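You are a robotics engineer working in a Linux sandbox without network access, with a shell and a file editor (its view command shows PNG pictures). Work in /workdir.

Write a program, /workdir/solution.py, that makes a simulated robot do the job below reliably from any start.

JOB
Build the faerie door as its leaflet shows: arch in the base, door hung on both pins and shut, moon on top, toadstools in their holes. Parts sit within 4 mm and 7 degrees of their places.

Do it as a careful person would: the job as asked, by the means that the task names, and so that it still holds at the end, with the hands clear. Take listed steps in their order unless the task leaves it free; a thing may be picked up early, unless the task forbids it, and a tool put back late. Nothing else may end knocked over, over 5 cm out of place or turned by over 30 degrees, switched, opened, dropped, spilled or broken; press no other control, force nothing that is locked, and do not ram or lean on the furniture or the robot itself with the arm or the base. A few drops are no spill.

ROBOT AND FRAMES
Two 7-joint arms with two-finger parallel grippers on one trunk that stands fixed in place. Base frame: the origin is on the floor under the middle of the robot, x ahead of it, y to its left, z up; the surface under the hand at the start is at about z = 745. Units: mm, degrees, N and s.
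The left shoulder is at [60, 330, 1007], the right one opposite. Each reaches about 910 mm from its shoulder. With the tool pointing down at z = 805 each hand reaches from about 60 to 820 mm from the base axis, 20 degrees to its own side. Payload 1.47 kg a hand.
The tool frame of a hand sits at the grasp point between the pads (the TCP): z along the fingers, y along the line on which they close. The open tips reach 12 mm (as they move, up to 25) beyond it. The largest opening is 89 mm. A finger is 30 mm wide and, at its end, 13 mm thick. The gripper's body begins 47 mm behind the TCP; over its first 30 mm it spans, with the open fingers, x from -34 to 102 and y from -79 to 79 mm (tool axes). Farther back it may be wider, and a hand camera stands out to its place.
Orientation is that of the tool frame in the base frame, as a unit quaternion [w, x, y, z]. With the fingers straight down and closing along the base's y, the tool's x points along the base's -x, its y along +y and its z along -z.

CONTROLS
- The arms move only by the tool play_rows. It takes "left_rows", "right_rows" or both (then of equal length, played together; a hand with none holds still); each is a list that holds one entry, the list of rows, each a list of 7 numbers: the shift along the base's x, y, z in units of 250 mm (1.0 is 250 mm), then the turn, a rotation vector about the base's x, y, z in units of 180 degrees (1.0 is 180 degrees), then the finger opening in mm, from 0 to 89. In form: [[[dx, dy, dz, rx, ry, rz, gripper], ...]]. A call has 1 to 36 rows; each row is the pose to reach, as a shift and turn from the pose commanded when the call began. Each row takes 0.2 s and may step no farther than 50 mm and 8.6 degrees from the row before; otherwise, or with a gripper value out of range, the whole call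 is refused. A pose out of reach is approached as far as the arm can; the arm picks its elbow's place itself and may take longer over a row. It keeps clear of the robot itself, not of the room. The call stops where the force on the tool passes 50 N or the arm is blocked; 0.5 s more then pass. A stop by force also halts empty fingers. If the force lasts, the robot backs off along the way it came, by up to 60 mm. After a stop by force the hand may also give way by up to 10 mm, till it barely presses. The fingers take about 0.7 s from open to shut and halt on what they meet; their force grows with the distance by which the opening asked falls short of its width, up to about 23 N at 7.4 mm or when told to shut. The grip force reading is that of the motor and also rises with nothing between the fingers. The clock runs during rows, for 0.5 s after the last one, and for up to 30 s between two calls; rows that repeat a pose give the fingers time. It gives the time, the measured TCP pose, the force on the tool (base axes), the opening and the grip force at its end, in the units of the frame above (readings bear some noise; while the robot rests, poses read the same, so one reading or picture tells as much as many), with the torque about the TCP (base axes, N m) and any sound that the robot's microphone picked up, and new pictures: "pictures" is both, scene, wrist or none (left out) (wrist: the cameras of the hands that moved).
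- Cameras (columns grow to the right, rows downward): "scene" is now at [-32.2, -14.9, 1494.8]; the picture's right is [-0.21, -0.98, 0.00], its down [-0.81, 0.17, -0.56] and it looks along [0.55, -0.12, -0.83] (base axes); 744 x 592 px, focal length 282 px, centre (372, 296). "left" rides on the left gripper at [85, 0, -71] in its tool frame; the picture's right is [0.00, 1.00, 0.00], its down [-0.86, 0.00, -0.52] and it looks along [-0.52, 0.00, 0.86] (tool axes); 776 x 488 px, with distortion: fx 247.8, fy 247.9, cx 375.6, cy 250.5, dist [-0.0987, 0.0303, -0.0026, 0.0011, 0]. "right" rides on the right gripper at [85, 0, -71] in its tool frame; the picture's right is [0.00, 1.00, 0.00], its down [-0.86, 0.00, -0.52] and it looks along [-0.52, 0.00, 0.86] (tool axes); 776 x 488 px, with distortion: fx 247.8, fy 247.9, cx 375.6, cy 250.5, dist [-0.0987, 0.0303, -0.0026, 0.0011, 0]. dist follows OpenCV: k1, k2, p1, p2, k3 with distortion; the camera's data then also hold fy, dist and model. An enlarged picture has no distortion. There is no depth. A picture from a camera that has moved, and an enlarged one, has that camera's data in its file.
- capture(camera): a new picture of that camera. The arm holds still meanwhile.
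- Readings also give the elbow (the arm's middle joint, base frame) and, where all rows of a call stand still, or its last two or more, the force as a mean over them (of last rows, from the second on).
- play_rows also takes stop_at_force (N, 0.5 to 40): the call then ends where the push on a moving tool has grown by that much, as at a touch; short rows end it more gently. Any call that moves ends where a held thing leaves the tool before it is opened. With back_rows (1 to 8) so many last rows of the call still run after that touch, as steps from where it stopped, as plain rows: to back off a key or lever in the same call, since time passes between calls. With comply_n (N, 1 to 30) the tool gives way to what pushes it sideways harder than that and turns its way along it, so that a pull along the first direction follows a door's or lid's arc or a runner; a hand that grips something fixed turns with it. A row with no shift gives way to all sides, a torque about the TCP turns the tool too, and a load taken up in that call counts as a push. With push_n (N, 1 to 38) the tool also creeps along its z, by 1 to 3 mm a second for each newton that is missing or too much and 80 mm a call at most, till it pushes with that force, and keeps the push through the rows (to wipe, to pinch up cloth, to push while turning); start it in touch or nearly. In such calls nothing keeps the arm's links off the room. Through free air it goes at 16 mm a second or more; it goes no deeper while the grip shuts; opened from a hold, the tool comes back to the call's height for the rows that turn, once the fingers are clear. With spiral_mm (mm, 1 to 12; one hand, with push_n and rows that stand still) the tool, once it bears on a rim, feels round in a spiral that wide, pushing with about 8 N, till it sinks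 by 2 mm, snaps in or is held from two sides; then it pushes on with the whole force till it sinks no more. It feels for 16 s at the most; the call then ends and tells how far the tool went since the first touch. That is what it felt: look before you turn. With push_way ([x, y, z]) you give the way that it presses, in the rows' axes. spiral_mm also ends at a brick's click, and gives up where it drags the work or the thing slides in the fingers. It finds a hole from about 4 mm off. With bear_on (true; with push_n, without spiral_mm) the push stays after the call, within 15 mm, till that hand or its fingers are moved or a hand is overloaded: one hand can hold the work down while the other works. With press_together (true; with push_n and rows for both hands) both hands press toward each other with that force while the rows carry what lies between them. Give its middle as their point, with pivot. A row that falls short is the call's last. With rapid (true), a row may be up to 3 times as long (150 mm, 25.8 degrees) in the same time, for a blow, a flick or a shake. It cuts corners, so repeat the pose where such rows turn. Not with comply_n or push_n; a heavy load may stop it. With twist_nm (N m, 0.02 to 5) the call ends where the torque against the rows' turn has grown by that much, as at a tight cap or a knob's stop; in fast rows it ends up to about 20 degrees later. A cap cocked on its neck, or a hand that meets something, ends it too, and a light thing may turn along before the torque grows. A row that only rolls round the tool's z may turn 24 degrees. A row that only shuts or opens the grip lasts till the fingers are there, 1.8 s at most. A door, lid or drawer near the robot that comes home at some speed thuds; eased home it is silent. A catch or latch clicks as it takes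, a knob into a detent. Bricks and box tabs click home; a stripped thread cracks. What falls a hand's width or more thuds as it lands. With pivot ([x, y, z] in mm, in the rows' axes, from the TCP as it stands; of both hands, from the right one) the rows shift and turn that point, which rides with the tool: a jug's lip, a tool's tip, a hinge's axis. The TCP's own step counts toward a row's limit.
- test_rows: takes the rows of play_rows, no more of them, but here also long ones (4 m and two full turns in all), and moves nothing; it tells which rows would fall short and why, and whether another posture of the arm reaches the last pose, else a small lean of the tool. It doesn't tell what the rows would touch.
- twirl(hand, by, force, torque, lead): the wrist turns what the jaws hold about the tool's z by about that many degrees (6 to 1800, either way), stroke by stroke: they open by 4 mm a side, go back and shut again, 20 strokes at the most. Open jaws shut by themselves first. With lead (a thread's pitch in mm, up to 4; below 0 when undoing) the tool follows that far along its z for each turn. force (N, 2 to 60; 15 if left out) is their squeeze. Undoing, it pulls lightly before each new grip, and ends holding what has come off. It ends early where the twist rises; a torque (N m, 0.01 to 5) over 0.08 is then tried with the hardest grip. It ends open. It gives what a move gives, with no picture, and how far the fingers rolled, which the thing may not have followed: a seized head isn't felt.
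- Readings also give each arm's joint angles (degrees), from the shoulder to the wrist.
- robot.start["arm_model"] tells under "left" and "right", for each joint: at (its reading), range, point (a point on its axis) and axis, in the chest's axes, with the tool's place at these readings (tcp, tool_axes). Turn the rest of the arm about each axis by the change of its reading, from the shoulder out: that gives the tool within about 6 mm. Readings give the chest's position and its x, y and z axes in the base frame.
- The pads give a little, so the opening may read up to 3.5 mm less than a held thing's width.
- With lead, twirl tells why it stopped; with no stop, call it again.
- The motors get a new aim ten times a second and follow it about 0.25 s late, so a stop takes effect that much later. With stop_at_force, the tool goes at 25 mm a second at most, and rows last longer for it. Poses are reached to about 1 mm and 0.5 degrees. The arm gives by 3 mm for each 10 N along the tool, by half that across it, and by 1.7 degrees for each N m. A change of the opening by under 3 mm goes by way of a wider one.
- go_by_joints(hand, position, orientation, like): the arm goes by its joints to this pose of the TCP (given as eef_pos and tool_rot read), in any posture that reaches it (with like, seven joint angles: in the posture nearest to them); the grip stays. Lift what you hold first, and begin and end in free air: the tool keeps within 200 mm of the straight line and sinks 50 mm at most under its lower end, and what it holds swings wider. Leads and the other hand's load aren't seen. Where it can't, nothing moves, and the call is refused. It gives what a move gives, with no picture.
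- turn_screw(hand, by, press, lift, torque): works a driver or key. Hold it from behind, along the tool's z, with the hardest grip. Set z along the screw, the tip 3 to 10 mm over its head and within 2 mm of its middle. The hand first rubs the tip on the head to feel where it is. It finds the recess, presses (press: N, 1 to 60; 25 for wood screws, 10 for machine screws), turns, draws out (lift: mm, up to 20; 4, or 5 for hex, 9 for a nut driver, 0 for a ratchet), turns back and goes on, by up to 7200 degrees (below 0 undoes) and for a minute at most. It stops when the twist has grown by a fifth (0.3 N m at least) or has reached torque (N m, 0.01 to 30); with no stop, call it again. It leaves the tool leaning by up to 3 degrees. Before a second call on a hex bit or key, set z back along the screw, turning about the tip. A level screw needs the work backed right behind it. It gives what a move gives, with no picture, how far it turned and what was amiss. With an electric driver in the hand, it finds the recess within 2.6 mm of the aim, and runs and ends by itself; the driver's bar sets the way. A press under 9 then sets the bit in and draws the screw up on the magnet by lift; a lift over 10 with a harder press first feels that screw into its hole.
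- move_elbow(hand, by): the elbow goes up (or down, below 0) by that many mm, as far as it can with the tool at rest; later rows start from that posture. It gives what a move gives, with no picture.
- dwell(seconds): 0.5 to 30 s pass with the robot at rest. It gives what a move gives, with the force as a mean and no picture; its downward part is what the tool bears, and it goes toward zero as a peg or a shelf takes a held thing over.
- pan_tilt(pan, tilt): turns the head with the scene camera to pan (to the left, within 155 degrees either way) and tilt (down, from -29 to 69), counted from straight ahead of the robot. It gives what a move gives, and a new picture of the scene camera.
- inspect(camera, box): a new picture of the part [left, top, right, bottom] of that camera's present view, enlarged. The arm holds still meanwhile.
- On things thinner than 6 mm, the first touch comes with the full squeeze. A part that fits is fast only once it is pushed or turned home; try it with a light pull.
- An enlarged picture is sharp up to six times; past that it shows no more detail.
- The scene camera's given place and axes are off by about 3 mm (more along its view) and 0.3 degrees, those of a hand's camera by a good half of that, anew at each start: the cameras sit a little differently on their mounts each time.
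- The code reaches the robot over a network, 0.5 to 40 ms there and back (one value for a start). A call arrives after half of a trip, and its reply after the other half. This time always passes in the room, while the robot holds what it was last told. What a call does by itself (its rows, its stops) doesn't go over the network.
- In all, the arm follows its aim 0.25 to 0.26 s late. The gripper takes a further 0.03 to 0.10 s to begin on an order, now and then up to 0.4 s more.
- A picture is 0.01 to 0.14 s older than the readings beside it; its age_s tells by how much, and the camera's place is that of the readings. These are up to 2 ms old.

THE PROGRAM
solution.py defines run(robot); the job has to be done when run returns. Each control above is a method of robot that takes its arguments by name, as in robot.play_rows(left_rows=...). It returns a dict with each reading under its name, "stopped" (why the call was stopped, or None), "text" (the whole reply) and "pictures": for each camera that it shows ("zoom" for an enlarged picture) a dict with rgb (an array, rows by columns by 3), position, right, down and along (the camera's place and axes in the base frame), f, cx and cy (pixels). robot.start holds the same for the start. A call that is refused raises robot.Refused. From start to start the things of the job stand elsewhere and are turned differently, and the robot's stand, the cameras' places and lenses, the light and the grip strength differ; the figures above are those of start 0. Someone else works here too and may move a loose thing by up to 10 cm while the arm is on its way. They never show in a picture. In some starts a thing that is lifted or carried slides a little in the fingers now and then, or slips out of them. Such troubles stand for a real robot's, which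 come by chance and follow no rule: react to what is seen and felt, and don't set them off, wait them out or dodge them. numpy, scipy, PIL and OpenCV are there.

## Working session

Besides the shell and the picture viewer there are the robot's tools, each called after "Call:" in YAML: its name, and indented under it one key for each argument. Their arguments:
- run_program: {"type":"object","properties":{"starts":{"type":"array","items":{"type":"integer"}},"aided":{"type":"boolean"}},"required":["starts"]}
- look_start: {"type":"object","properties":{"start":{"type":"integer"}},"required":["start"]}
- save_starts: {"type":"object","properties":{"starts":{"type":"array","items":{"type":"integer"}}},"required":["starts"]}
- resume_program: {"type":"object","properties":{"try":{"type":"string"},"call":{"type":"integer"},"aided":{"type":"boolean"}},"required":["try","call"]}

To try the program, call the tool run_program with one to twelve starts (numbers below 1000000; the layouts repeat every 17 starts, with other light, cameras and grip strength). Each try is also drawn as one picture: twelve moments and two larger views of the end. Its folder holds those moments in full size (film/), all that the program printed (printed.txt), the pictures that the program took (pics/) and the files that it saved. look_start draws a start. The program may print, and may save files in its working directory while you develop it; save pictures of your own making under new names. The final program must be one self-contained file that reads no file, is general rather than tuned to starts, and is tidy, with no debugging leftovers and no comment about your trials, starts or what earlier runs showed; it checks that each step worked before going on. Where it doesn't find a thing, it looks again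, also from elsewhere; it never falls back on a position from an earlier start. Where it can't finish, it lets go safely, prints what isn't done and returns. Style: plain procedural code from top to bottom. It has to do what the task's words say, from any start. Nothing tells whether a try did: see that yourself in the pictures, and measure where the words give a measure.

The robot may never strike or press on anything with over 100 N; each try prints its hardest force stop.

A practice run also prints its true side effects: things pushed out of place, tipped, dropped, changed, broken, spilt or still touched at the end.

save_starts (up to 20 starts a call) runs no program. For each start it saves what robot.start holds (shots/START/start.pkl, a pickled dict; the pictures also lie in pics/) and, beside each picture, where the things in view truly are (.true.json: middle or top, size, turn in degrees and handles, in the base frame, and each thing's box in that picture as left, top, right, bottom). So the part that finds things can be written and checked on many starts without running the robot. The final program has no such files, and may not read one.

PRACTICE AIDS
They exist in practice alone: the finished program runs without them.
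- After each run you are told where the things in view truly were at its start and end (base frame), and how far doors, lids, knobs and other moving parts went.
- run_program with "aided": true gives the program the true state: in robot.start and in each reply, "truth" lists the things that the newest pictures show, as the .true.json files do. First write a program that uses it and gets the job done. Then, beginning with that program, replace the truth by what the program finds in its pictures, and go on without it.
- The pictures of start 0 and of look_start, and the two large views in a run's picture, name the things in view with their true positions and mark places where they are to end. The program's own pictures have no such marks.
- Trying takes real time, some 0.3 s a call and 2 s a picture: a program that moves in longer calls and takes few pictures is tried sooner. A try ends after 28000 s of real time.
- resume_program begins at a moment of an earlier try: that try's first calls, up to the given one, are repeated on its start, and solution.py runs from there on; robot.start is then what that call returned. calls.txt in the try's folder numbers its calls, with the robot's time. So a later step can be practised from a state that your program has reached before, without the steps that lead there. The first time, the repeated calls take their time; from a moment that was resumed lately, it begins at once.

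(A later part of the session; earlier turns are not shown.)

```bash
cd /workdir; grep -n "" runs/044_start161/log.txt | awk -F: '{print}' | sed -n '1,400p' | grep -n -i "moon" | head -60; cat /tmp/v.py
```

```text
40:40: 40   99s   search moon -> [<635.8,-156.5,751.6 yaw-108.5 z(-0.228,-0.304,0.93)>,0.21] (2.0s)
163:163:137  303s  fit_part moon 
164:164:137  303s   locate moon 
167:167:141  316s    measure moon [#57,#58] <638.0,-157.8,745.5 yaw-122.9 z(-0.169,-0.245,0.95)> sure 0.53 moved [ 6.6 14.3] 
169:169:141  317s    plan_move moon -> [right,grasp(2, 0, 0)c6<0.0,0.0,35.6 yaw90.0 z(0.000,0.000,-1.00)>,goal(arch<0.0,0.0,153.0 yaw0.0 z(0.000,0.000,1.00)>)] (1.2s)
170:170:141  317s   next_move moon -> [moon,right,grasp(2, 0, 0)c6<0.0,0.0,35.6 yaw90.0 z(0.000,0.000,-1.00)>,goal(arch<0.0,0.0,153.0 yaw0.0 z(0.000,0.000,1.00)>)] (1.2s)
171:171:141  317s   take right moon grasp(2, 0, 0)c6<0.0,0.0,35.6 yaw90.0 z(0.000,0.000,-1.00)> 
173:173:143  322s    measure moon [#59] <638.3,-158.0,745.5 yaw-122.9 z(-0.169,-0.245,0.95)> sure 0.44 moved [0.4 0. ] 
182:182:153  334s    hold moon #60 [0.68, 0.6] shift [ 0.5 -0.5 -1.5] turn [-0.2  0.  -0.1] [0.34, 0.34] 
188:188:159  357s     hold moon #64 [0.82, 0.63] shift [-0.9  0.2  0.7] turn [ 0.  -1.8 -0.3] [0.38, 0.34] 
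194:194:165  366s     hold moon #68 [0.83, 0.65] shift [ 0.1  0.1 -0.1] turn [-0.   0.3 -0.1] [0.37, 0.36] 
200:200:170  372s     hold moon #72 [0.82, 0.64] shift [ 0.  -0.  -0.2] turn [-0.1 -0.3 -0. ] [0.37, 0.36] 
212:212:182  396s     hold moon #76 [0.81, 0.63] shift [-0.3  0.1  0.5] turn [-0.1  0.2 -0.2] [0.37, 0.37] 
218:218:184  405s   locate moon 
223:223:188  414s    measure moon [#79,#80] <526.7,-270.3,926.7 yaw-96.9 z(-0.121,0.090,0.99)> sure 0.00 moved [8.6 8.8] 
224:224:188  415s    search moon -> [<510.3,-364.1,853.1 yaw143.5 z(0.196,0.890,0.41)>,0.33] (1.1s)
238:238:199  437s     measure moon [#81,#82,#83,#84] <511.2,-365.0,857.4 yaw145.8 z(0.226,0.884,0.41)> sure 0.00 moved [4.5 5.5] 
239:239:199  439s     search moon -> [<475.2,-440.0,765.7 yaw-128.3 z(0.983,-0.179,-0.04)>,0.14] (1.9s)
243:243:204  449s    measure moon [#85,#86] <509.4,-363.7,853.5 yaw141.5 z(0.173,0.858,0.48)> sure 0.00 moved [1.2 4.8] 
244:244:204  449s    search moon -> [<436.5,-301.1,825.4 yaw36.0 z(-0.609,0.792,0.03)>,0.23] (0.7s)
258:258:216  471s     measure moon [#87,#88,#89,#90] <508.5,-362.9,854.9 yaw145.8 z(0.143,0.896,0.42)> sure 0.01 moved [2.9 3.2] 
259:259:216  471s     search moon -> [<486.9,-461.3,752.9 yaw-5.5 z(0.097,0.993,-0.07)>,0.59] (0.4s)
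263:263:222  486s    measure moon [#91,#92] <487.3,-462.3,752.3 yaw-5.0 z(0.088,0.995,-0.05)> sure 0.68 moved [1.2 1.3] 
268:268:226  494s    plan_move moon -> None (0.0s)
269:269:226  494s    plan_move moon -> None (0.0s)
270:270:226  494s    plan_move moon -> None (0.2s)
271:271:226  494s    plan_move moon -> None (0.1s)
272:272:226  495s    plan_move moon -> None (0.6s)
280:280:230  503s   next_move moon -> [purple,right,grasp(0, 0, 0)c0<0.0,0.0,56.0 yaw90.0 z(0.000,0.000,-1.00)>,goal(board<170.0,-95.2,9.0 yaw20.0 z(0.000,0.000,1.00)>)] (17.2s)
305:305:253  534s   locate moon 
308:308:257  542s    measure moon [#108,#109] <487.6,-462.3,752.6 yaw-4.7 z(0.083,0.995,-0.06)> sure 0.69 moved [0.4 1.7] 
313:313:261  550s    plan_move moon -> None (0.0s)
314:314:261  550s    plan_move moon -> None (0.0s)
315:315:261  550s    plan_move moon -> None (0.2s)
316:316:261  551s    plan_move moon -> None (0.1s)
317:317:261  552s    plan_move moon -> None (1.0s)
318:318:261  553s    plan_move moon -> [right,grasp(2, 100, 180)c19<0.0,-21.3,26.3 yaw90.0 z(0.000,0.985,0.17)>,goal(board<-33.8,-83.6,16.3 yaw180.0 z(-0.000,-0.999,-0.03)>)] (0.7s)
319:319:261  553s   next_move moon -> [moon,right,grasp(2, 100, 180)c19<0.0,-21.3,26.3 yaw90.0 z(0.000,0.985,0.17)>,goal(board<-33.8,-83.6,16.3 yaw180.0 z(-0.000,-0.999,-0.03)>)] (10.8s)
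320:320:261  553s   take right moon grasp(2, 100, 180)c19<0.0,-21.3,26.3 yaw90.0 z(0.000,0.985,0.17)> 
322:322:264  560s    measure moon [#112] <487.5,-462.6,752.6 yaw-5.1 z(0.091,0.994,-0.06)> sure 0.68 moved [0.3 0.4] 
331:331:274  569s    hold moon #113 [0.61, 0.67] shift [ 1.3 -0.2  0.1] turn [ 0.1 -2.7  0.1] [0.53, 0.53] 
337:337:280  593s     hold moon #117 [0.41, 0.62] shift [ 0.2  0.2 -1.5] turn [-0.2  3.9 -0. ] [0.57, 0.57] 
345:345:284  598s   locate moon 
348:348:288  602s    measure moon [#120,#121] <375.3,-88.2,761.1 yaw90.1 z(-0.998,-0.000,-0.06)> sure 0.75 moved [1.  2.2] 
350:350:288  602s    plan_move moon -> None (0.0s)
351:351:288  602s    plan_move moon -> None (0.0s)
352:352:288  603s    plan_move moon -> [right,grasp(2, 40, 180)c28<0.0,-23.8,38.2 yaw-90.0 z(0.000,0.643,-0.77)>,goal(arch<0.0,0.0,153.0 yaw180.0 z(0.000,0.000,1.00)>)] (0.5s)
353:353:288  603s   next_move moon -> [moon,right,grasp(2, 40, 180)c28<0.0,-23.8,38.2 yaw-90.0 z(0.000,0.643,-0.77)>,goal(arch<0.0,0.0,153.0 yaw180.0 z(0.000,0.000,1.00)>)] (0.6s)
354:354:288  603s   take right moon grasp(2, 40, 180)c28<0.0,-23.8,38.2 yaw-90.0 z(0.000,0.643,-0.77)> 
356:356:291  610s    measure moon [#122] <375.4,-87.8,761.1 yaw90.8 z(-0.998,-0.012,-0.06)> sure 0.72 moved [0.4 0.7] 
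364:364:300  618s    hold moon #123 [0.38, 0.56] shift [1.4 0.2 0.9] turn [-0.2  0.2 -0. ] [0.64, 0.63] 
370:370:308  642s     hold moon #127 [0.83, 0.62] shift [-0.2  0.1 -1.1] turn [-0.2 -0.6  0.1] [0.65, 0.65] 
376:376:315  649s     hold moon #130 [0.86, 0.64] shift [-0.5  0.   0.1] turn [-0.1 -0.7 -0.1] [0.65, 0.64] 
381:381:317  652s   locate moon 
386:386:321  659s    measure moon [#133,#134] <521.1,-267.1,920.0 yaw83.6 z(0.004,0.007,1.00)> sure 0.67 moved [0.4 1. ] 
import pickle,cv2,sys,numpy as np
exec(open('/workdir/dev/off.py').read())
run=sys.argv[1];ims=[]
for n in sys.argv[2:]:
    p=pickle.load(open(f'/workdir/runs/{run}/shots/{n}.pkl','rb'));im=cv2.imdecode(p['jpg'],1)[...,::-1].copy()
    cv2.putText(im,f"{n} {p['cam']}",(5,30),0,1,(0,255,255),2);ims.append(im)
sheet(ims,3,w=520,h=350)
```

```bash
cd /workdir; cat dev/src/60_planning.py; cat dev/src/90_dev.py
```

```text
# ---------------------------------------------------------------- choosing grasps and places

# Ways to hold each part: the middle between the pads, the closing axis, the width, how far the tips best reach
# past the middle, how far the hand may lean about that axis from over the part's top, and a cost.
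GRIPS = dict(arch=[((0, 0, 139), Y, 16, 24, 40, 0), ((45, 0, 65), X, 22, 9, 180, 10),
                   ((-45, 0, 62), X, 22, 9, 180, 15)],
             door=[((0, 0, 98), Y, 6, 18, 40, 0), ((0, 0, 47), X, 74, 6, 180, 10)],
             moon=[((0, 0, 7), Y, 14, 4, 120, 0), ((0, 0, 22), Y, 11, 10, 180, 6), ((0, 0, 30), X, 40, 18, 180, 6)],
             red=[((0, 0, 62.7), X, 48, 16, 180, 0), ((0, 0, 34), X, 14, 8, 180, 15)],
             purple=[((0, 0, 48), X, 36, 16, 180, 0), ((0, 0, 22), X, 10.4, 7, 180, 15)])
# The turns from upright at which each part lies still, or sinks onto its side when let go.
LYING = dict(arch=[-90 * X, 86 * X], door=[-90 * X, 90 * X], moon=[-92 * X, 92 * X, 66 * Y, -66 * Y],
             red=[74 * X, 90 * X], purple=[74 * X, 90 * X])


@lru_cache(maxsize=None)
def grasps(name):
    """All tool poses in a part's frame that put enough of the pads on it."""
    found, skin = [], SHAPES[name]['skin']
    for grip, (middle, axis, width, best_depth, most_lean, cost) in enumerate(GRIPS[name]):
        side, tip = (skin[:, :3] - middle) @ axis, fingertip(width)
        touch = (abs(abs(side) - width / 2) < 0.8) & (np.sign(side) * (skin[:, 3:6] @ axis) > 0.8)
        leans, depths, variants = range(-most_lean, most_lean + 1, 10), range(best_depth, -7, -2), []
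        for lean, depth, aside in product(leans, depths, (0, -5, 5, -9, 9, -13, 13)):
            R = turn(axis, lean) @ np.array([np.cross(axis, -Z), axis, -Z]).T
            T = pose(middle + R @ (aside, 0, depth - tip), R)
            x, _, z = apply(inverse(T), skin[touch, :3]).T
            covered = ((abs(x) < 15) & (z < tip - 0.7) & (z > tip - 37)).sum()
            variants.append((T, covered, lean, 0.3 * (best_depth - depth + abs(aside))))
        most = max(covered for _, covered, _, _ in variants)
        for (T, covered, lean, penalty), spin in product(variants, (0, 180)):
            T = T @ pose(R=turn(Z, spin))
            hinges_unseen = name in ('arch', 'door') and T[0, 0] > 0.5
            if covered > (0.08 if name == 'door' and grip else 0.25) * most:
                found.append(dict(T=T, width=width, kind=(grip, lean, spin),
                                  cost=cost + penalty + 30 * (1 - covered / most) + 12 * hinges_unseen))
    return sorted(found, key=lambda grasp: grasp['cost'])


def hung(degrees):
    """The door on its pins and opened so far, in the arch's frame."""
    return pose(HINGE_ON_ARCH, turn(Z, -degrees)) @ pose(-HINGE_ON_DOOR)


def berth(host, seat, depth, aside=(0, 0, 0), cost=0):
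    """A part's seat in a host's frame. It is lowered by depth, after coming in from aside."""
    return dict(host=host, seat=seat, depth=depth, aside=np.array(aside, float), cost=cost)


def homes(name):
    """Where the leaflet has each part."""
    if name == 'arch':
        return [berth('base', pose((0, 32, 13.7)), 14.3)]
    if name == 'door':
        return [berth('arch', hung(a), 15.5, (0, -20, 0), 0.1 * abs(a - 70)) for a in range(50, 111, 10)]
    if name == 'moon':
        return [berth('arch', pose((0, 0, 153), turn(Z, spin)), 8.5) for spin in (0, 180)]
    hole = (68, -26, 13) if name == 'red' else (-73.9, -28, 13)
    return [berth('base', pose(hole, turn(Z, spin)), 15) for spin in range(0, 360, 20)]


def surroundings(name):
    """Points on all the things but this one."""
    return np.vstack([apply(WORLD[n], SHAPES[n]['points']) for n in things_beside(name)])


def openness(name, spots):
    """How far each of some level spots is from the other things that rise over it; tall things count as nearer."""
    taken = surroundings(name) - spots[0, 2] * Z
    taken = taken[taken[:, 2] > 3]
    return (np.linalg.norm(spots[:, None, :2] - taken[:, :2], axis=2) - 0.3 * taken[:, 2]).min(axis=1)


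def on_board(name, lean):
    """The roomiest spots on the board for a part that leans so, best with its top towards the robot."""
    R, spots = turn(lean), np.array(list(product(range(-170, 171, 34), range(-100, 101, 25), (9,))))
    middle, lowest = R @ SHAPES[name]['middle'], (SHAPES[name]['corners'] @ R.T)[:, 2].min()
    clear = openness(name, apply(WORLD['board'], spots))
    return [berth('board', pose(spots[i], turn(Z, spin)) @ pose((-middle[0], -middle[1], -lowest), R), 0,
                  cost=0.15 * (clear.max() - clear[i]) + 6 * (1 + (turn(Z, spin) @ R)[1, 2]))
            for i in np.argsort(-clear)[:10] for spin in range(0, 360, 30)]


def stands(name):
    """Where a part can stand upright, to be taken anew."""
    if name == 'moon':
        return on_board(name, 0 * X)
    spot = dict(arch=(-130, 70, 9), door=(-130, -40, 9), red=(100, -95.2, 9), purple=(170, -95.2, 9))[name]
    spins = range(0, 360, 20 if 'round' in SHAPES[name] else 180)
    return [berth('board', pose(spot, turn(Z, spin)), 12) for spin in spins]


def beds(name, T):
    """Where a part can lie: a list of places for each way of lying, the least turn from T first."""
    leans = sorted(LYING[name], key=lambda lean: angle(turn(lean)[2], T[2, :3]))
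    return [on_board(name, lean) for lean in leans]


def raised(goal, height, aside=0):
    """A part's pose at a height over the mouth of its seat."""
    return WORLD[goal['host']] @ shifted(goal['seat'], Z * (goal['depth'] + height) + aside * goal['aside'])


def freed(name, T):
    """Where a part is lifted to first: up, and the door also out from over the pins."""
    near_pins = (name == 'door' and 'arch' in WORLD
                 and np.linalg.norm(apply(T, HINGE_ON_DOOR) - apply(WORLD['arch'], HINGE_ON_ARCH)) < 25)
    return shifted(T, 25 * Z - (20 * WORLD['arch'][:3, 1] if near_pins else 0))


def clear_of(name, grasp):
    """The tool's pose in the part's frame when drawn back till the fingers are clear of it."""
    x, _, z = apply(inverse(grasp), SHAPES[name]['points']).T
    return grasp @ pose((0, 0, z[abs(x) < 25].min() - 45))


def opened(width):
    return min(89, width + 14)


def can_pass(hand, poses, opening, **options):
    """Whether the arm can pass through all the poses with room to spare."""
    q = None
    for T in poses:
        q = posture(hand, T, q)
        if q is None or room(hand, T, q, opening, **options) < 0:
            return False
    return True


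def fits_hand(name, grasp):
    """Whether nothing but the pads would touch the part."""
    points, width = apply(inverse(grasp['T']), SHAPES[name]['points']), grasp['width']
    return all(least_gap(hand_shape(round(opening)), pose((0, 0, -back)), points) > least
               for opening, back, least in ((width + 2, 0, 0.5), (opened(width), 0, 2), (opened(width), 20, 2)))


def can_take(hand, name, T, grasp, ignore=(), extra=0):
    at, clear, options = T @ grasp['T'], T @ clear_of(name, grasp['T']), dict(ignore=(name, *ignore), extra=extra)
    return (can_pass(hand, [at, between(at, clear, 0.4), clear], opened(grasp['width']), **options)
            and can_pass(hand, [at, shifted(at, 25 * Z), freed(name, T) @ grasp['T']], grasp['width'], **options))


def can_put(hand, name, grasp, goal, ignore=(), extra=0):
    seat, options = raised(goal, -goal['depth']), dict(load=(name, inverse(grasp['T'])), extra=extra)
    coming = [raised(goal, height, aside) @ grasp['T'] for height, aside in ((5, 0), (11, 0), (11, 1), (22, 1))]
    return (can_take(hand, name, seat, grasp, ignore, extra)
            and can_pass(hand, [seat @ grasp['T']], grasp['width'], ignore=(name, goal['host'], *ignore), **options)
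            and can_pass(hand, coming, grasp['width'], ignore=(name, *ignore), **options))


def lean_cost(tools):
    lean = np.degrees(np.arccos(np.clip(-tools[..., 2, 2], -1, 1)))
    return np.where(lean < 82, 0.3 * lean + 0.006 * lean ** 2, np.inf)


def stretch(hand, tools):
    """A cost for wrists far from the shoulder, or very near it."""
    wrists = tools[..., :2, 3] - 250 * tools[..., :2, 2]
    distance = np.linalg.norm(wrists - shoulder(hand)[:2], axis=-1)
    return np.where(distance > 790, np.inf, 0.04 * abs(distance - np.clip(distance, 340, 540)))


def lowest_tip(T, width):
    tips = [(x, y * (width / 2 + 6), fingertip(width) - z)
            for x, z in ((-16, 2.5), (-13.5, 0), (13.5, 0), (16, 2.5)) for y in (-1, 1)]
    return apply(T, tips)[:, 2].min()


def same_poses(name):
    """The poses in which a part would look just as it does."""
    T = WORLD[name]
    if 'round' not in SHAPES[name]:
        return [T]
    level = unit(np.cross(Z, T[:3, 2]))
    T = pose(T[:3, 3], np.array([level, np.cross(T[:3, 2], level), T[:3, 2]]).T) if angle(T[:3, 2], Z) > 1 else T
    return [T @ pose(R=turn(Z, spin)) for spin in range(0, 180, 15)]


def candidate_moves(name, goals, tried):
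    """The (hand, part's pose, grasp) choices that keep the tips off the ground, and each one's cost for each goal."""
    floor, seats = corners(name)[:, 2].min(), np.array([raised(goal, -goal['depth']) for goal in goals])
    mouth = seats[0, 2, 3] + goals[0]['depth'] if seats[0, 2, 2] > 0.9 else WORLD['board'][2, 3] + 9
    choices, costs = [], []
    for T in same_poses(name):
        kinds = []
        for grasp in grasps(name):
            at, there, width = T @ grasp['T'], seats @ grasp['T'], grasp['width']
            if (at[2, 2] > -0.3 or there[0, 2, 2] > -0.1 or kinds.count(grasp['kind']) > 1
                    or lowest_tip(at, width) < floor + 0.8 or lowest_tip(there[0], width) < mouth + 1.5):
                continue
            kinds.append(grasp['kind'])
            turning = np.degrees(np.arccos(np.clip((there[:, :3, :3] * at[:3, :3]).sum(axis=(1, 2)) / 2 - 0.5, -1, 1)))
            cost = grasp['cost'] + lean_cost(at) + lean_cost(there) + 0.02 * turning + [goal['cost'] for goal in goals]
            for hand in HANDS:
                choices.append((hand, T, grasp))
                costs.append(cost + stretch(hand, at) + stretch(hand, there) + 2 * parked(hand)
                             + (0, 8, np.inf)[tried.count((name, hand, grasp['kind']))])
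    return choices, np.reshape(costs, (-1, len(goals)))


def can_carry(hand, name, T, grasp, goal):
    """Whether there is a clear path for a part from T to over a goal."""
    start, end = freed(name, T) @ grasp['T'], raised(goal, 22, 1) @ grasp['T']
    q0, q1, lying = posture(hand, start), posture(hand, end), WORLD.pop(name)
    load = name, inverse(grasp['T'])
    path = q0 is not None and q1 is not None and route(hand, start, q0, end, q1, grasp['width'], load)
    WORLD[name] = lying
    return bool(path)


def plan_move(name, goals, tried, most=500, **options):
    """The easiest hand and grasp that take a part from where it is to one of the goals, or None."""
    choices, costs = candidate_moves(name, goals, tried)
    takes, puts, routes = {}, {}, 0
    for row, column in zip(*np.unravel_index(np.argsort(costs, axis=None), costs.shape)):
        (hand, T, grasp), goal = choices[row], goals[column]
        ending = hand, id(grasp), column
        if costs[row, column] > most or len(takes) + len(puts) > 2000 or routes > 12:
            break
        if row not in takes and puts.get(ending, True):
            takes[row] = fits_hand(name, grasp) and can_take(hand, name, T, grasp, **options)
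        if takes.get(row) and ending not in puts:
            puts[ending] = can_put(hand, name, grasp, goal, **options)
        if takes.get(row) and puts[ending]:
            routes += 1
            if can_carry(hand, name, T, grasp, goal):
                WORLD[name] = T
                takes[row] = way_to(hand, T @ clear_of(name, grasp['T']), opened(grasp['width']))
                if takes[row]:
                    return hand, grasp, goal
    return None


def first_plan(name, ways, tried):
    """The plan for the first of the (goals, options) ways that has one, or None."""
    return next(filter(None, (plan_move(name, goals, tried, **options) for goals, options in ways)), None)


def ways_home(name):
    return [(homes(name), options) for options in (dict(extra=6, most=30), dict(extra=2, most=45), {})]


def ways_to_stand(name):
    return [] if standing(name) else [(stands(name), options) for options in (dict(extra=6, most=70), {})]


def ways_to_lie(name):
    return [(goals, options) for options in (dict(extra=3), {}, dict(ignore=('clutter',)))
            for goals in beds(name, WORLD[name])]


def slides(name, foot):
    """The level shifts that take a loose part freely to a more open place, and not towards the table's edge.

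    Gives each with what it gains.
    """
    points, board, found = apply(WORLD[name], SHAPES[name]['points']) + 4 * Z, WORLD['board'][:3, 3], []

    def gap(shift):
        return min(least_gap(SHAPES[n], WORLD[n], points + shift, 1) for n in things_beside(name))

    least = gap(0) - 3
    for bearing in range(0, 360, 15):
        shifts = np.outer(range(0, 81, 10), turn(Z, bearing) @ X)
        worth = openness(name, foot + shifts) - 0.2 * np.linalg.norm(foot + shifts - board, axis=1)
        free = np.cumprod([gap(s) > least and s[0] > min(-1, board[0] - 110 - foot[0]) for s in shifts])
        best = np.argmax(np.where(free, worth, -np.inf)[2:]) + 2
        if free[best] and worth[best] > worth[0]:
            found.append((shifts[best], worth[best] - worth[0]))
    return found


def shoves(name):
    """Ways to slide a loose part with the closed fingers: the hand, the tool's pose behind the part, and the shift."""
    points, others, fingers, options = apply(WORLD[name], SHAPES[name]['points']), surroundings(name), hand_shape(0), []
    foot = np.r_[apply(WORLD[name], SHAPES[name]['middle'])[:2], points[:, 2].min()]
    leans = [0 * X] + [lean * turn(Z, bearing) @ X for lean in (20, 40, 55) for bearing in range(0, 360, 45)]
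    for (shift, gain), lean, spin in product(slides(name, foot), leans, range(0, 360, 90)):
        heading = turn(Z, np.degrees(np.arctan2(shift[1], shift[0])))
        T = pose(foot, turn(lean) @ heading @ turn(Z, spin) @ DOWN) @ pose((0, 0, -fingertip(0)))
        cost, rise = lean_cost(T) + 6 * (spin % 180 == 0) - gain, foot[2] - lowest_tip(T, 0)
        options += [(cost + abs(aside) + 0.4 * height, shifted(T, heading @ (0, aside, rise + height)), shift)
                    for aside, height in product((0, -12, 12), (2.5, 12, 22, 31))]
    for _, behind, shift in sorted(options, key=lambda option: option[0]):
        gap = least_gap(fingers, behind, points, 5)
        if gap > -1.5:
            continue
        while gap < 4.5:
            behind = shifted(behind, -max(5 - gap, 2) * unit(shift))
            gap = least_gap(fingers, behind, points, 5)
        if least_gap(fingers, behind, others, 1) < 1:
            continue
        sweep = line(behind, shifted(behind, shift + 5 * unit(shift)), 12)
        coming, going = ([T @ pose((0, 0, -back)) for back in (0, 30, 60)] for T in (behind, sweep[-1]))
        for hand in sorted(HANDS, key=lambda hand: stretch(hand, behind)):
            if can_pass(hand, coming, 0) and can_pass(hand, sweep + going, 0, ignore=(name,)):
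                yield hand, behind, shift


def standing(name):
    """Whether a part is in its rack; the moon has none, and stands on the board."""
    if name != 'moon':
        return any(sits(name, WORLD[name], goal) for goal in stands(name))
    T = inverse(WORLD['board']) @ WORLD[name]
    return T[2, 2] > 0.99 and abs(T[2, 3] - 9) < 3


def neighbours(name):
    """The parts still to come that lie loose near a part or near its place, nearest first."""
    spots = np.array([apply(WORLD[name], SHAPES[name]['middle']), raised(homes(name)[0], 0)[:3, 3]])
    later = [n for n in PARTS[PARTS.index(name) + 1:] if n in WORLD and not at_home(n)]
    distance = {n: np.linalg.norm((spots - apply(WORLD[n], SHAPES[n]['middle']))[:, :2], axis=1).min() for n in later}
    return sorted((n for n in later if distance[n] < 150), key=distance.get)


def sits(name, T, goal):
    """Whether a part at T is in a goal's seat; beside it, the part would stand higher."""
    seat = raised(goal, -goal['depth'])
    x, y, z = (inverse(seat) @ T)[:3, 3]
    turned = angle(T[:3, 2], seat[:3, 2]) if 'round' in SHAPES[name] else apart(T, seat)[1]
    return np.hypot(x, y) < 5 and -4 < z < 2.8 and turned < 6.5


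def on_pins(T):
    """Whether the door at T would be down on both pins."""
    rings = np.outer((22, 72), Z)
    misses = apply(T, HINGE_ON_DOOR + rings) - apply(WORLD['arch'], HINGE_ON_ARCH + rings)
    return np.linalg.norm(misses, axis=1).max() < 3.8


def door_angle():
    """How far the door stands open."""
    door = inverse(WORLD['arch']) @ WORLD['door']
    return -np.degrees(np.arctan2(door[1, 0], door[0, 0]))


def at_home(name):
    if name not in WORLD or homes(name)[0]['host'] not in WORLD:
        return False
    return on_pins(WORLD[name]) if name == 'door' else any(sits(name, WORLD[name], goal) for goal in homes(name))


# ======== development logging
import time as _time, pickle as _pickle, os as _os, json as _json, traceback as _tb
_LOG = open('log.txt', 'w', buffering=1)
_os.makedirs('shots', exist_ok=True)
_MOST = [620, 3600]
_D = dict(calls=0, depth=0, n=0, t0=_time.time())
np.set_printoptions(suppress=True, precision=1, linewidth=200)
def _d(x):
    if isinstance(x, np.ndarray) and x.shape == (4, 4):
        return f"<{x[0,3]:.1f},{x[1,3]:.1f},{x[2,3]:.1f} yaw{np.degrees(np.arctan2(x[1,0],x[0,0])):.1f} z({x[0,2]:.3f},{x[1,2]:.3f},{x[2,2]:.2f})>"
    if isinstance(x, dict):
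        if 'rgb' in x: return f"#{x.get('n')}"
        if 'kind' in x: return f"grasp{x['kind']}c{x['cost']:.0f}{_d(x['T'])}"
        if 'host' in x: return f"goal({x['host']}{_d(x['seat'])})"
        return '{' + ','.join(f'{k}={_d(v)}' for k, v in list(x.items())[:3]) + '}' if 'planes' not in x else 'shape'
    if isinstance(x, (list, tuple)): return '[' + ','.join(_d(v) for v in x[:6]) + (f'..{len(x)}' if len(x) > 6 else '') + ']'
    if isinstance(x, np.ndarray): return str(x) if x.size < 8 else f'arr{x.shape}'
    if isinstance(x, float): return f'{x:.2f}'
    return str(x)
def _log(*a): print(f"{_D['calls']:3d} {_time.time()-_D['t0']:4.0f}s " + ' ' * _D['depth'], *a, file=_LOG)
def _wrap(name, enter=True, nargs=3):
    f = globals()[name]
    def g(*a, **k):
        if enter: _log(name, *[_d(x) for x in a[:nargs]], k or '')
        _D['depth'] += 1; t = _time.time()
        try: r = f(*a, **k)
        except Setback as e:
            _log('!!', name, e); raise
        finally: _D['depth'] -= 1
        if not enter: _log(name, *[_d(x) for x in a[:nargs]], '->', _d(r), f'({_time.time()-t:.1f}s)')
        elif r is not None: _log(name, '->', _d(r))
        return r
    globals()[name] = g
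for _n in 'take put lower let_go put_down straighten shut_door shove locate survey calibration_views fit_part unfinished recover line_up'.split(): _wrap(_n, nargs=3)
for _n in 'search search_flat plan_move door_angle next_move'.split(): _wrap(_n, False, 1)
_route = route
def route(*a, **k):
    t = _time.time(); r = _route(*a, **k)
    if r is None or _time.time() - t > 1.5: _log('route', _d(a[1]), _d(a[3]), r and len(r), f'{_time.time()-t:.1f}s')
    return r
_OFF = dict(base=(0,0,14),arch=(0,-6.3,81),door=(-8,-5,56.5),moon=(0,0,18),red=(0,0,38),purple=(0,0,29),board=(0,0,10.5),leaflet=(0,0,132.5),tray=(0,0,27.5))
_NAMES = {'mossy base':'base','stone arch':'arch','teal faerie door':'door','gold moon topper':'moon','red toadstool':'red','purple toadstool':'purple','faerie door project board':'board','door leaflet':'leaflet','laundry tray':'tray'}
def _truth(name, T):
    for t in _D.get('truth') or ():
        if _NAMES.get(t['name']) == name and T is not None and 'tilt' in t:
            return f"ERR{apply(T,_OFF[name])-t['centre']} tilt{angle(T[:3,2],Z):.1f}/{t['tilt']} yaw{(np.degrees(np.arctan2(T[1,0],T[0,0]))-t['yaw']+180)%360-180:.1f}"
    return ''
_measure = measure
def measure(name, T, shots, *a, **k):
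    r = _measure(name, T, shots, *a, **k)
    import sys
    who = sys._getframe(1).f_code.co_name
    if who == '<listcomp>': who = sys._getframe(2).f_code.co_name
    if who == 'measure_part': who = sys._getframe(2 + (sys._getframe(1).f_code.co_name == '<listcomp>')).f_code.co_name
    if who not in ('search', 'measure_hold', 'search_flat'):
        _log('measure', name, _d(shots), _d(r[0]), f'sure {r[1]:.2f} moved {np.array(apart(T, r[0]))}', _truth(name, r[0]))
        _pickle.dump((name, r[0], [s['n'] for s in shots], dict(WORLD)), open('fits.pkl', 'ab'))
    _D.setdefault('sures', []).append(round(r[1], 2))
    return r
_hold = measure_hold
def measure_hold(hand, host):
    name, G = HELD[hand]; _D['sures'] = []; _D['al'] = []
    change = _hold(hand, host); r = HELD[hand][1]
    _log('hold', name, f"#{_D['n']-2}", _D['al'], 'shift', r[:3,3]-G[:3,3], 'turn', turn_vector(r[:3,:3]@G[:3,:3].T), _D['sures'], _truth(name, tool(hand) @ r))
    _pickle.dump((name, tool(hand) @ r, [_D['n']-2, _D['n']-1, _D['n']], dict(WORLD)), open('fits.pkl', 'ab'))
    return change
_align = align
def align(shot, name, reaches, doubt):
    c, m = _align(shot, name, reaches, doubt)
    _D.setdefault('al', []).append(round(m, 2)); _pickle.dump(c, open(f"shots/{shot['n']}.align", 'wb'))
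    if doubt > 1: _log('align', name, c[:3,3], turn_vector(c[:3,:3]).round(2).tolist(), round(m, 2))
    return c, m
_photograph = photograph
def photograph(camera, *a, **k):
    s = _photograph(camera, *a, **k); _D['n'] += 1; s['n'] = _D['n']
    _pickle.dump(dict(jpg=cv2.imencode('.png', _D['raw'])[1], white=WHITE[camera], camera=s['camera'], f=s['f'], centre=s['centre'], cam=camera, mount=MOUNT[camera],
                      hands=[(round(STATE[h + '_grip_width']), tool(h)) for h in HANDS], world=dict(WORLD), links=[T for _, T in s['hands'][2:]], held=dict(HELD), truth=_D.get('truth')), open(f"shots/{s['n']}.pkl", 'wb'))
    return s
_command = command
def command(control, **k):
    _D['calls'] += 1
    if _D['calls'] > _MOST[0] or _time.time() - _D['t0'] > _MOST[1]: raise RuntimeError('dev guard')
    r = _command(control, **k)
    if control == 'inspect':
        _D['raw'] = r['pictures']['zoom']['rgb']; _D['truth'] = (r.get('truth') or []) + ([] if _D.get('tc') != STATE.get('clock_moved') else _D.get('truth') or []); _D['tc'] = STATE.get('clock_moved')
    else: STATE['clock_moved'] = _D['calls']
    if 'heard' in r.get('text', ''): _log('HEARD', r['text'][r['text'].index('heard'):][:60].split('\n')[0])
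    return r
_play = play
def play(hand, poses, opening=None, **k):
    r = _play(hand, poses, opening, **k)
    q = joints(hand); e = tool(hand)[:3,3] - poses[-1][:3,3]
    _log('play', hand[0], len(poses), _d(poses[-1]), 'e', e, f'{apart(tool(hand), poses[-1])[1]:.1f}', 'F', np.array(STATE[hand + '_wrist_force']), 'w', STATE[hand + '_grip_width'], 'q', q.round().astype(int), k.get('stop_at_force', ''), (r or '')[-60:].replace('; the commanded pose is now the measured one', ''), 'SPIRAL' if 'spiral_mm' in k else '')
    return r
_run = run
def run(robot):
    try: _run(robot)
    except Exception:
        _tb.print_exc(file=_LOG); print(_tb.format_exc()[-900:])
    for n in PARTS:
        try: _log('END', n, _d(inverse(WORLD[homes(n)[0]['host']]) @ WORLD[n]))
        except KeyError: pass
    print('calls', _D['calls'], 'pics', _D['n'], 'clock', STATE.get('clock'), 'real', round(_time.time() - _D['t0']))
```

```bash
cd /workdir; sed -n '183,226p' runs/044_start161/log.txt | cut -c1-260; python3 /tmp/v.py 044_start161 72 73 74 76 77 78
```

```text
154  352s    play r 27 <520.9,-267.1,985.2 yaw-7.6 z(0.000,0.004,-1.00)> e [ 0.1  1.  -1.2] 0.3 F [ 0.1 -0.8  0.3] w 39.8 q [-18  -2  25 116   1  66  15] 3  
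155  353s    play r 4 <520.9,-267.1,985.2 yaw-7.6 z(0.000,0.004,-1.00)> e [-0.2 -0.4  0.3] 0.3 F [ 0.3  0.7 -0.5] w 39.8 q [-18  -2  25 116   1  66  15]   
156  354s    measure arch [#63] <520.7,-266.5,767.4 yaw-97.6 z(0.001,-0.001,1.00)> sure 0.72 moved [0.1 0.1] 
156  354s    measure arch [#63] <520.7,-266.5,767.4 yaw-97.6 z(0.001,-0.001,1.00)> sure 0.72 moved [0.1 0.1] 
156  354s    line_up right goal(arch<0.0,0.0,153.0 yaw0.0 z(0.000,0.000,1.00)>) 
159  357s     hold moon #64 [0.82, 0.63] shift [-0.9  0.2  0.7] turn [ 0.  -1.8 -0.3] [0.38, 0.34] 
160  359s     play r 5 <520.9,-267.0,968.0 yaw-8.0 z(0.029,0.001,-1.00)> e [0.4 0.  0. ] 0.3 F [-0.4  0.3  0.3] w 39.8 q [-18  -2  25 120   1  61  15] 5  
160  359s    lower right goal(arch<0.0,0.0,153.0 yaw0.0 z(0.000,0.000,1.00)>) False 
161  361s     play r 11 <520.9,-267.0,953.0 yaw-8.0 z(0.029,0.001,-1.00)> e [ 0.7 -0.9 11.6] 0.2 F [ 0.4 -0.3  0.4] w 39.8 q [-18  -2  25 120   1  60  15] 3 ose now lies on the row's line, as far along as the tool got 
162  362s     measure arch [#67] <520.7,-266.7,767.4 yaw-97.5 z(0.002,-0.000,1.00)> sure 0.70 moved [0.3 0.1] 
162  362s     measure arch [#67] <520.7,-266.7,767.4 yaw-97.5 z(0.002,-0.000,1.00)> sure 0.70 moved [0.3 0.1] 
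165  366s     hold moon #68 [0.83, 0.65] shift [ 0.1  0.1 -0.1] turn [-0.   0.3 -0.1] [0.37, 0.36] 
165  366s    lower -> False
166  368s    play r 9 <521.3,-267.1,977.9 yaw-8.0 z(0.023,0.002,-1.00)> e [ 0.3  0.7 -0. ] 0.3 F [-0.8  0.  -0.4] w 39.8 q [-18  -2  25 118   1  63  15]   
167  369s    measure arch [#71] <520.7,-266.4,767.4 yaw-97.6 z(0.003,-0.001,1.00)> sure 0.70 moved [0.3 0.1] 
167  369s    measure arch [#71] <520.7,-266.4,767.4 yaw-97.6 z(0.003,-0.001,1.00)> sure 0.70 moved [0.3 0.1] 
167  369s    line_up right goal(arch<0.0,0.0,153.0 yaw0.0 z(0.000,0.000,1.00)>) 
170  372s     hold moon #72 [0.82, 0.64] shift [ 0.  -0.  -0.2] turn [-0.1 -0.3 -0. ] [0.37, 0.36] 
171  373s     play r 3 <521.1,-267.0,967.7 yaw-8.1 z(0.028,0.003,-1.00)> e [-0.6  0.3  0.6] 0.3 F [ 0.4 -0.7  0.2] w 39.8 q [-18  -2  25 120   1  61  15] 5  
172  374s     play r 1 <521.1,-267.0,967.7 yaw-8.1 z(0.028,0.003,-1.00)> e [-0.7 -0.7 -0.5] 0.4 F [-0.8 -0.4 -0.3] w 39.8 q [-18  -2  25 119   1  61  15] 5  
173  375s     play r 1 <521.1,-267.0,967.7 yaw-8.1 z(0.028,0.003,-1.00)> e [ 0.5  0.4 -0.4] 0.3 F [ 0.3  0.4 -0.1] w 39.8 q [-18  -2  25 120   1  60  15] 5  
173  375s    lower right goal(arch<0.0,0.0,153.0 yaw0.0 z(0.000,0.000,1.00)>) True 
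174  376s     play r 10 <521.1,-267.0,952.7 yaw-8.1 z(0.028,0.003,-1.00)> e [ 0.6  0.4 12.1] 0.3 F [1.5 0.6 0.4] w 39.8 q [-18  -2  25 120   1  60  15] 3 ose now lies on the row's line, as far along as the tool got 
175  378s     play r 15 <522.9,-267.0,952.7 yaw-8.1 z(0.028,0.003,-1.00)> e [ 0.3 -0.1 12.1] 0.1 F [0.8 0.  1.3] w 39.8 q [-17  -1  25 119   1  61  15] 3 ose now lies on the row's line, as far along as the tool got 
176  381s     play r 15 <519.3,-267.0,952.7 yaw-8.1 z(0.028,0.003,-1.00)> e [-0.3 -0.5 11.6] 0.1 F [-0.2 -0.4  0.7] w 39.8 q [-17  -2  25 120   1  60  15] 3 ose now lies on the row's line, as far along as the tool got 
177  386s     play r 15 <522.0,-265.4,952.7 yaw-8.1 z(0.028,0.003,-1.00)> e [ 0.   0.3 12. ] 0.3 F [-0.2  0.8  0.9] w 39.8 q [-17  -2  25 119   1  60  16] 3 ose now lies on the row's line, as far along as the tool got 
178  391s     play r 15 <520.2,-268.5,952.7 yaw-8.1 z(0.028,0.003,-1.00)> e [ 0.4 -0.9  3.7] 0.2 F [ 0.3 -0.7  1.5] w 39.8 q [-17  -2  24 121   1  59  15] 3 ose now lies on the row's line, as far along as the tool got 
179  392s     measure arch [#75] <520.9,-265.9,767.4 yaw-97.3 z(0.002,0.004,1.00)> sure 0.67 moved [0.6 0.4] 
179  392s     measure arch [#75] <520.9,-265.9,767.4 yaw-97.3 z(0.002,0.004,1.00)> sure 0.67 moved [0.6 0.4] 
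182  396s     hold moon #76 [0.81, 0.63] shift [-0.3  0.1  0.5] turn [-0.1  0.2 -0.2] [0.37, 0.37] 
182  396s    lower -> True
182  396s    let_go right 
183  398s     play r 6 <520.6,-269.4,956.4 yaw-7.9 z(0.026,0.004,-1.00)> e [-0.5  0.5 -0.1] 0.0 F [ 0.2  0.5 -0.8] w 53.8 q [-17  -2  24 121   1  59  15]   
184  405s     HEARD heard: thud
184  405s     play r 9 <519.4,-269.6,1002.5 yaw-7.9 z(0.026,0.004,-1.00)> e [ 0.9 -0.7 -0.4] 0.0 F [0.3 0.2 0.3] w 53.8 q [-17  -4  24 115   2  66  14]   
184  405s   locate moon 
185  409s    play r 17 <530.9,-275.6,1048.1 yaw-30.0 z(-0.224,0.129,-0.97)> e [-0.3  1.   0.1] 0.2 F [-0.2  0.  -0.2] w 88.5 q [-17  10  22  90   4  92  35]   
187  412s    play r 20 <526.7,-258.6,1048.1 yaw60.0 z(-0.129,-0.224,-0.97)> e [-0.2 -0.   0.5] 0.4 F [-1.2 -0.3 -0.6] w 88.5 q [-13   8  30  94 -14  90 -42]   
188  414s    measure arch [#79,#80] <520.9,-266.5,767.4 yaw-97.4 z(0.002,0.003,1.00)> sure 0.76 moved [0.6 0.1] 
188  414s    measure arch [#79,#80] <520.9,-266.5,767.4 yaw-97.4 z(0.002,0.003,1.00)> sure 0.76 moved [0.6 0.1] 
188  414s    measure moon [#79,#80] <526.7,-270.3,926.7 yaw-96.9 z(-0.121,0.090,0.99)> sure 0.00 moved [8.6 8.8] 
188  415s    search moon -> [<510.3,-364.1,853.1 yaw143.5 z(0.196,0.890,0.41)>,0.33] (1.1s)
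188  415s    survey 
189  416s     play r 5 <530.4,-252.0,1097.6 yaw59.8 z(-0.130,-0.219,-0.97)> e [ 0.3  0.6 -0.4] 0.2 F [-0.3 -0.9 -0.6] w 88.5 q [-11  11  30  83 -15  99 -42]   
```

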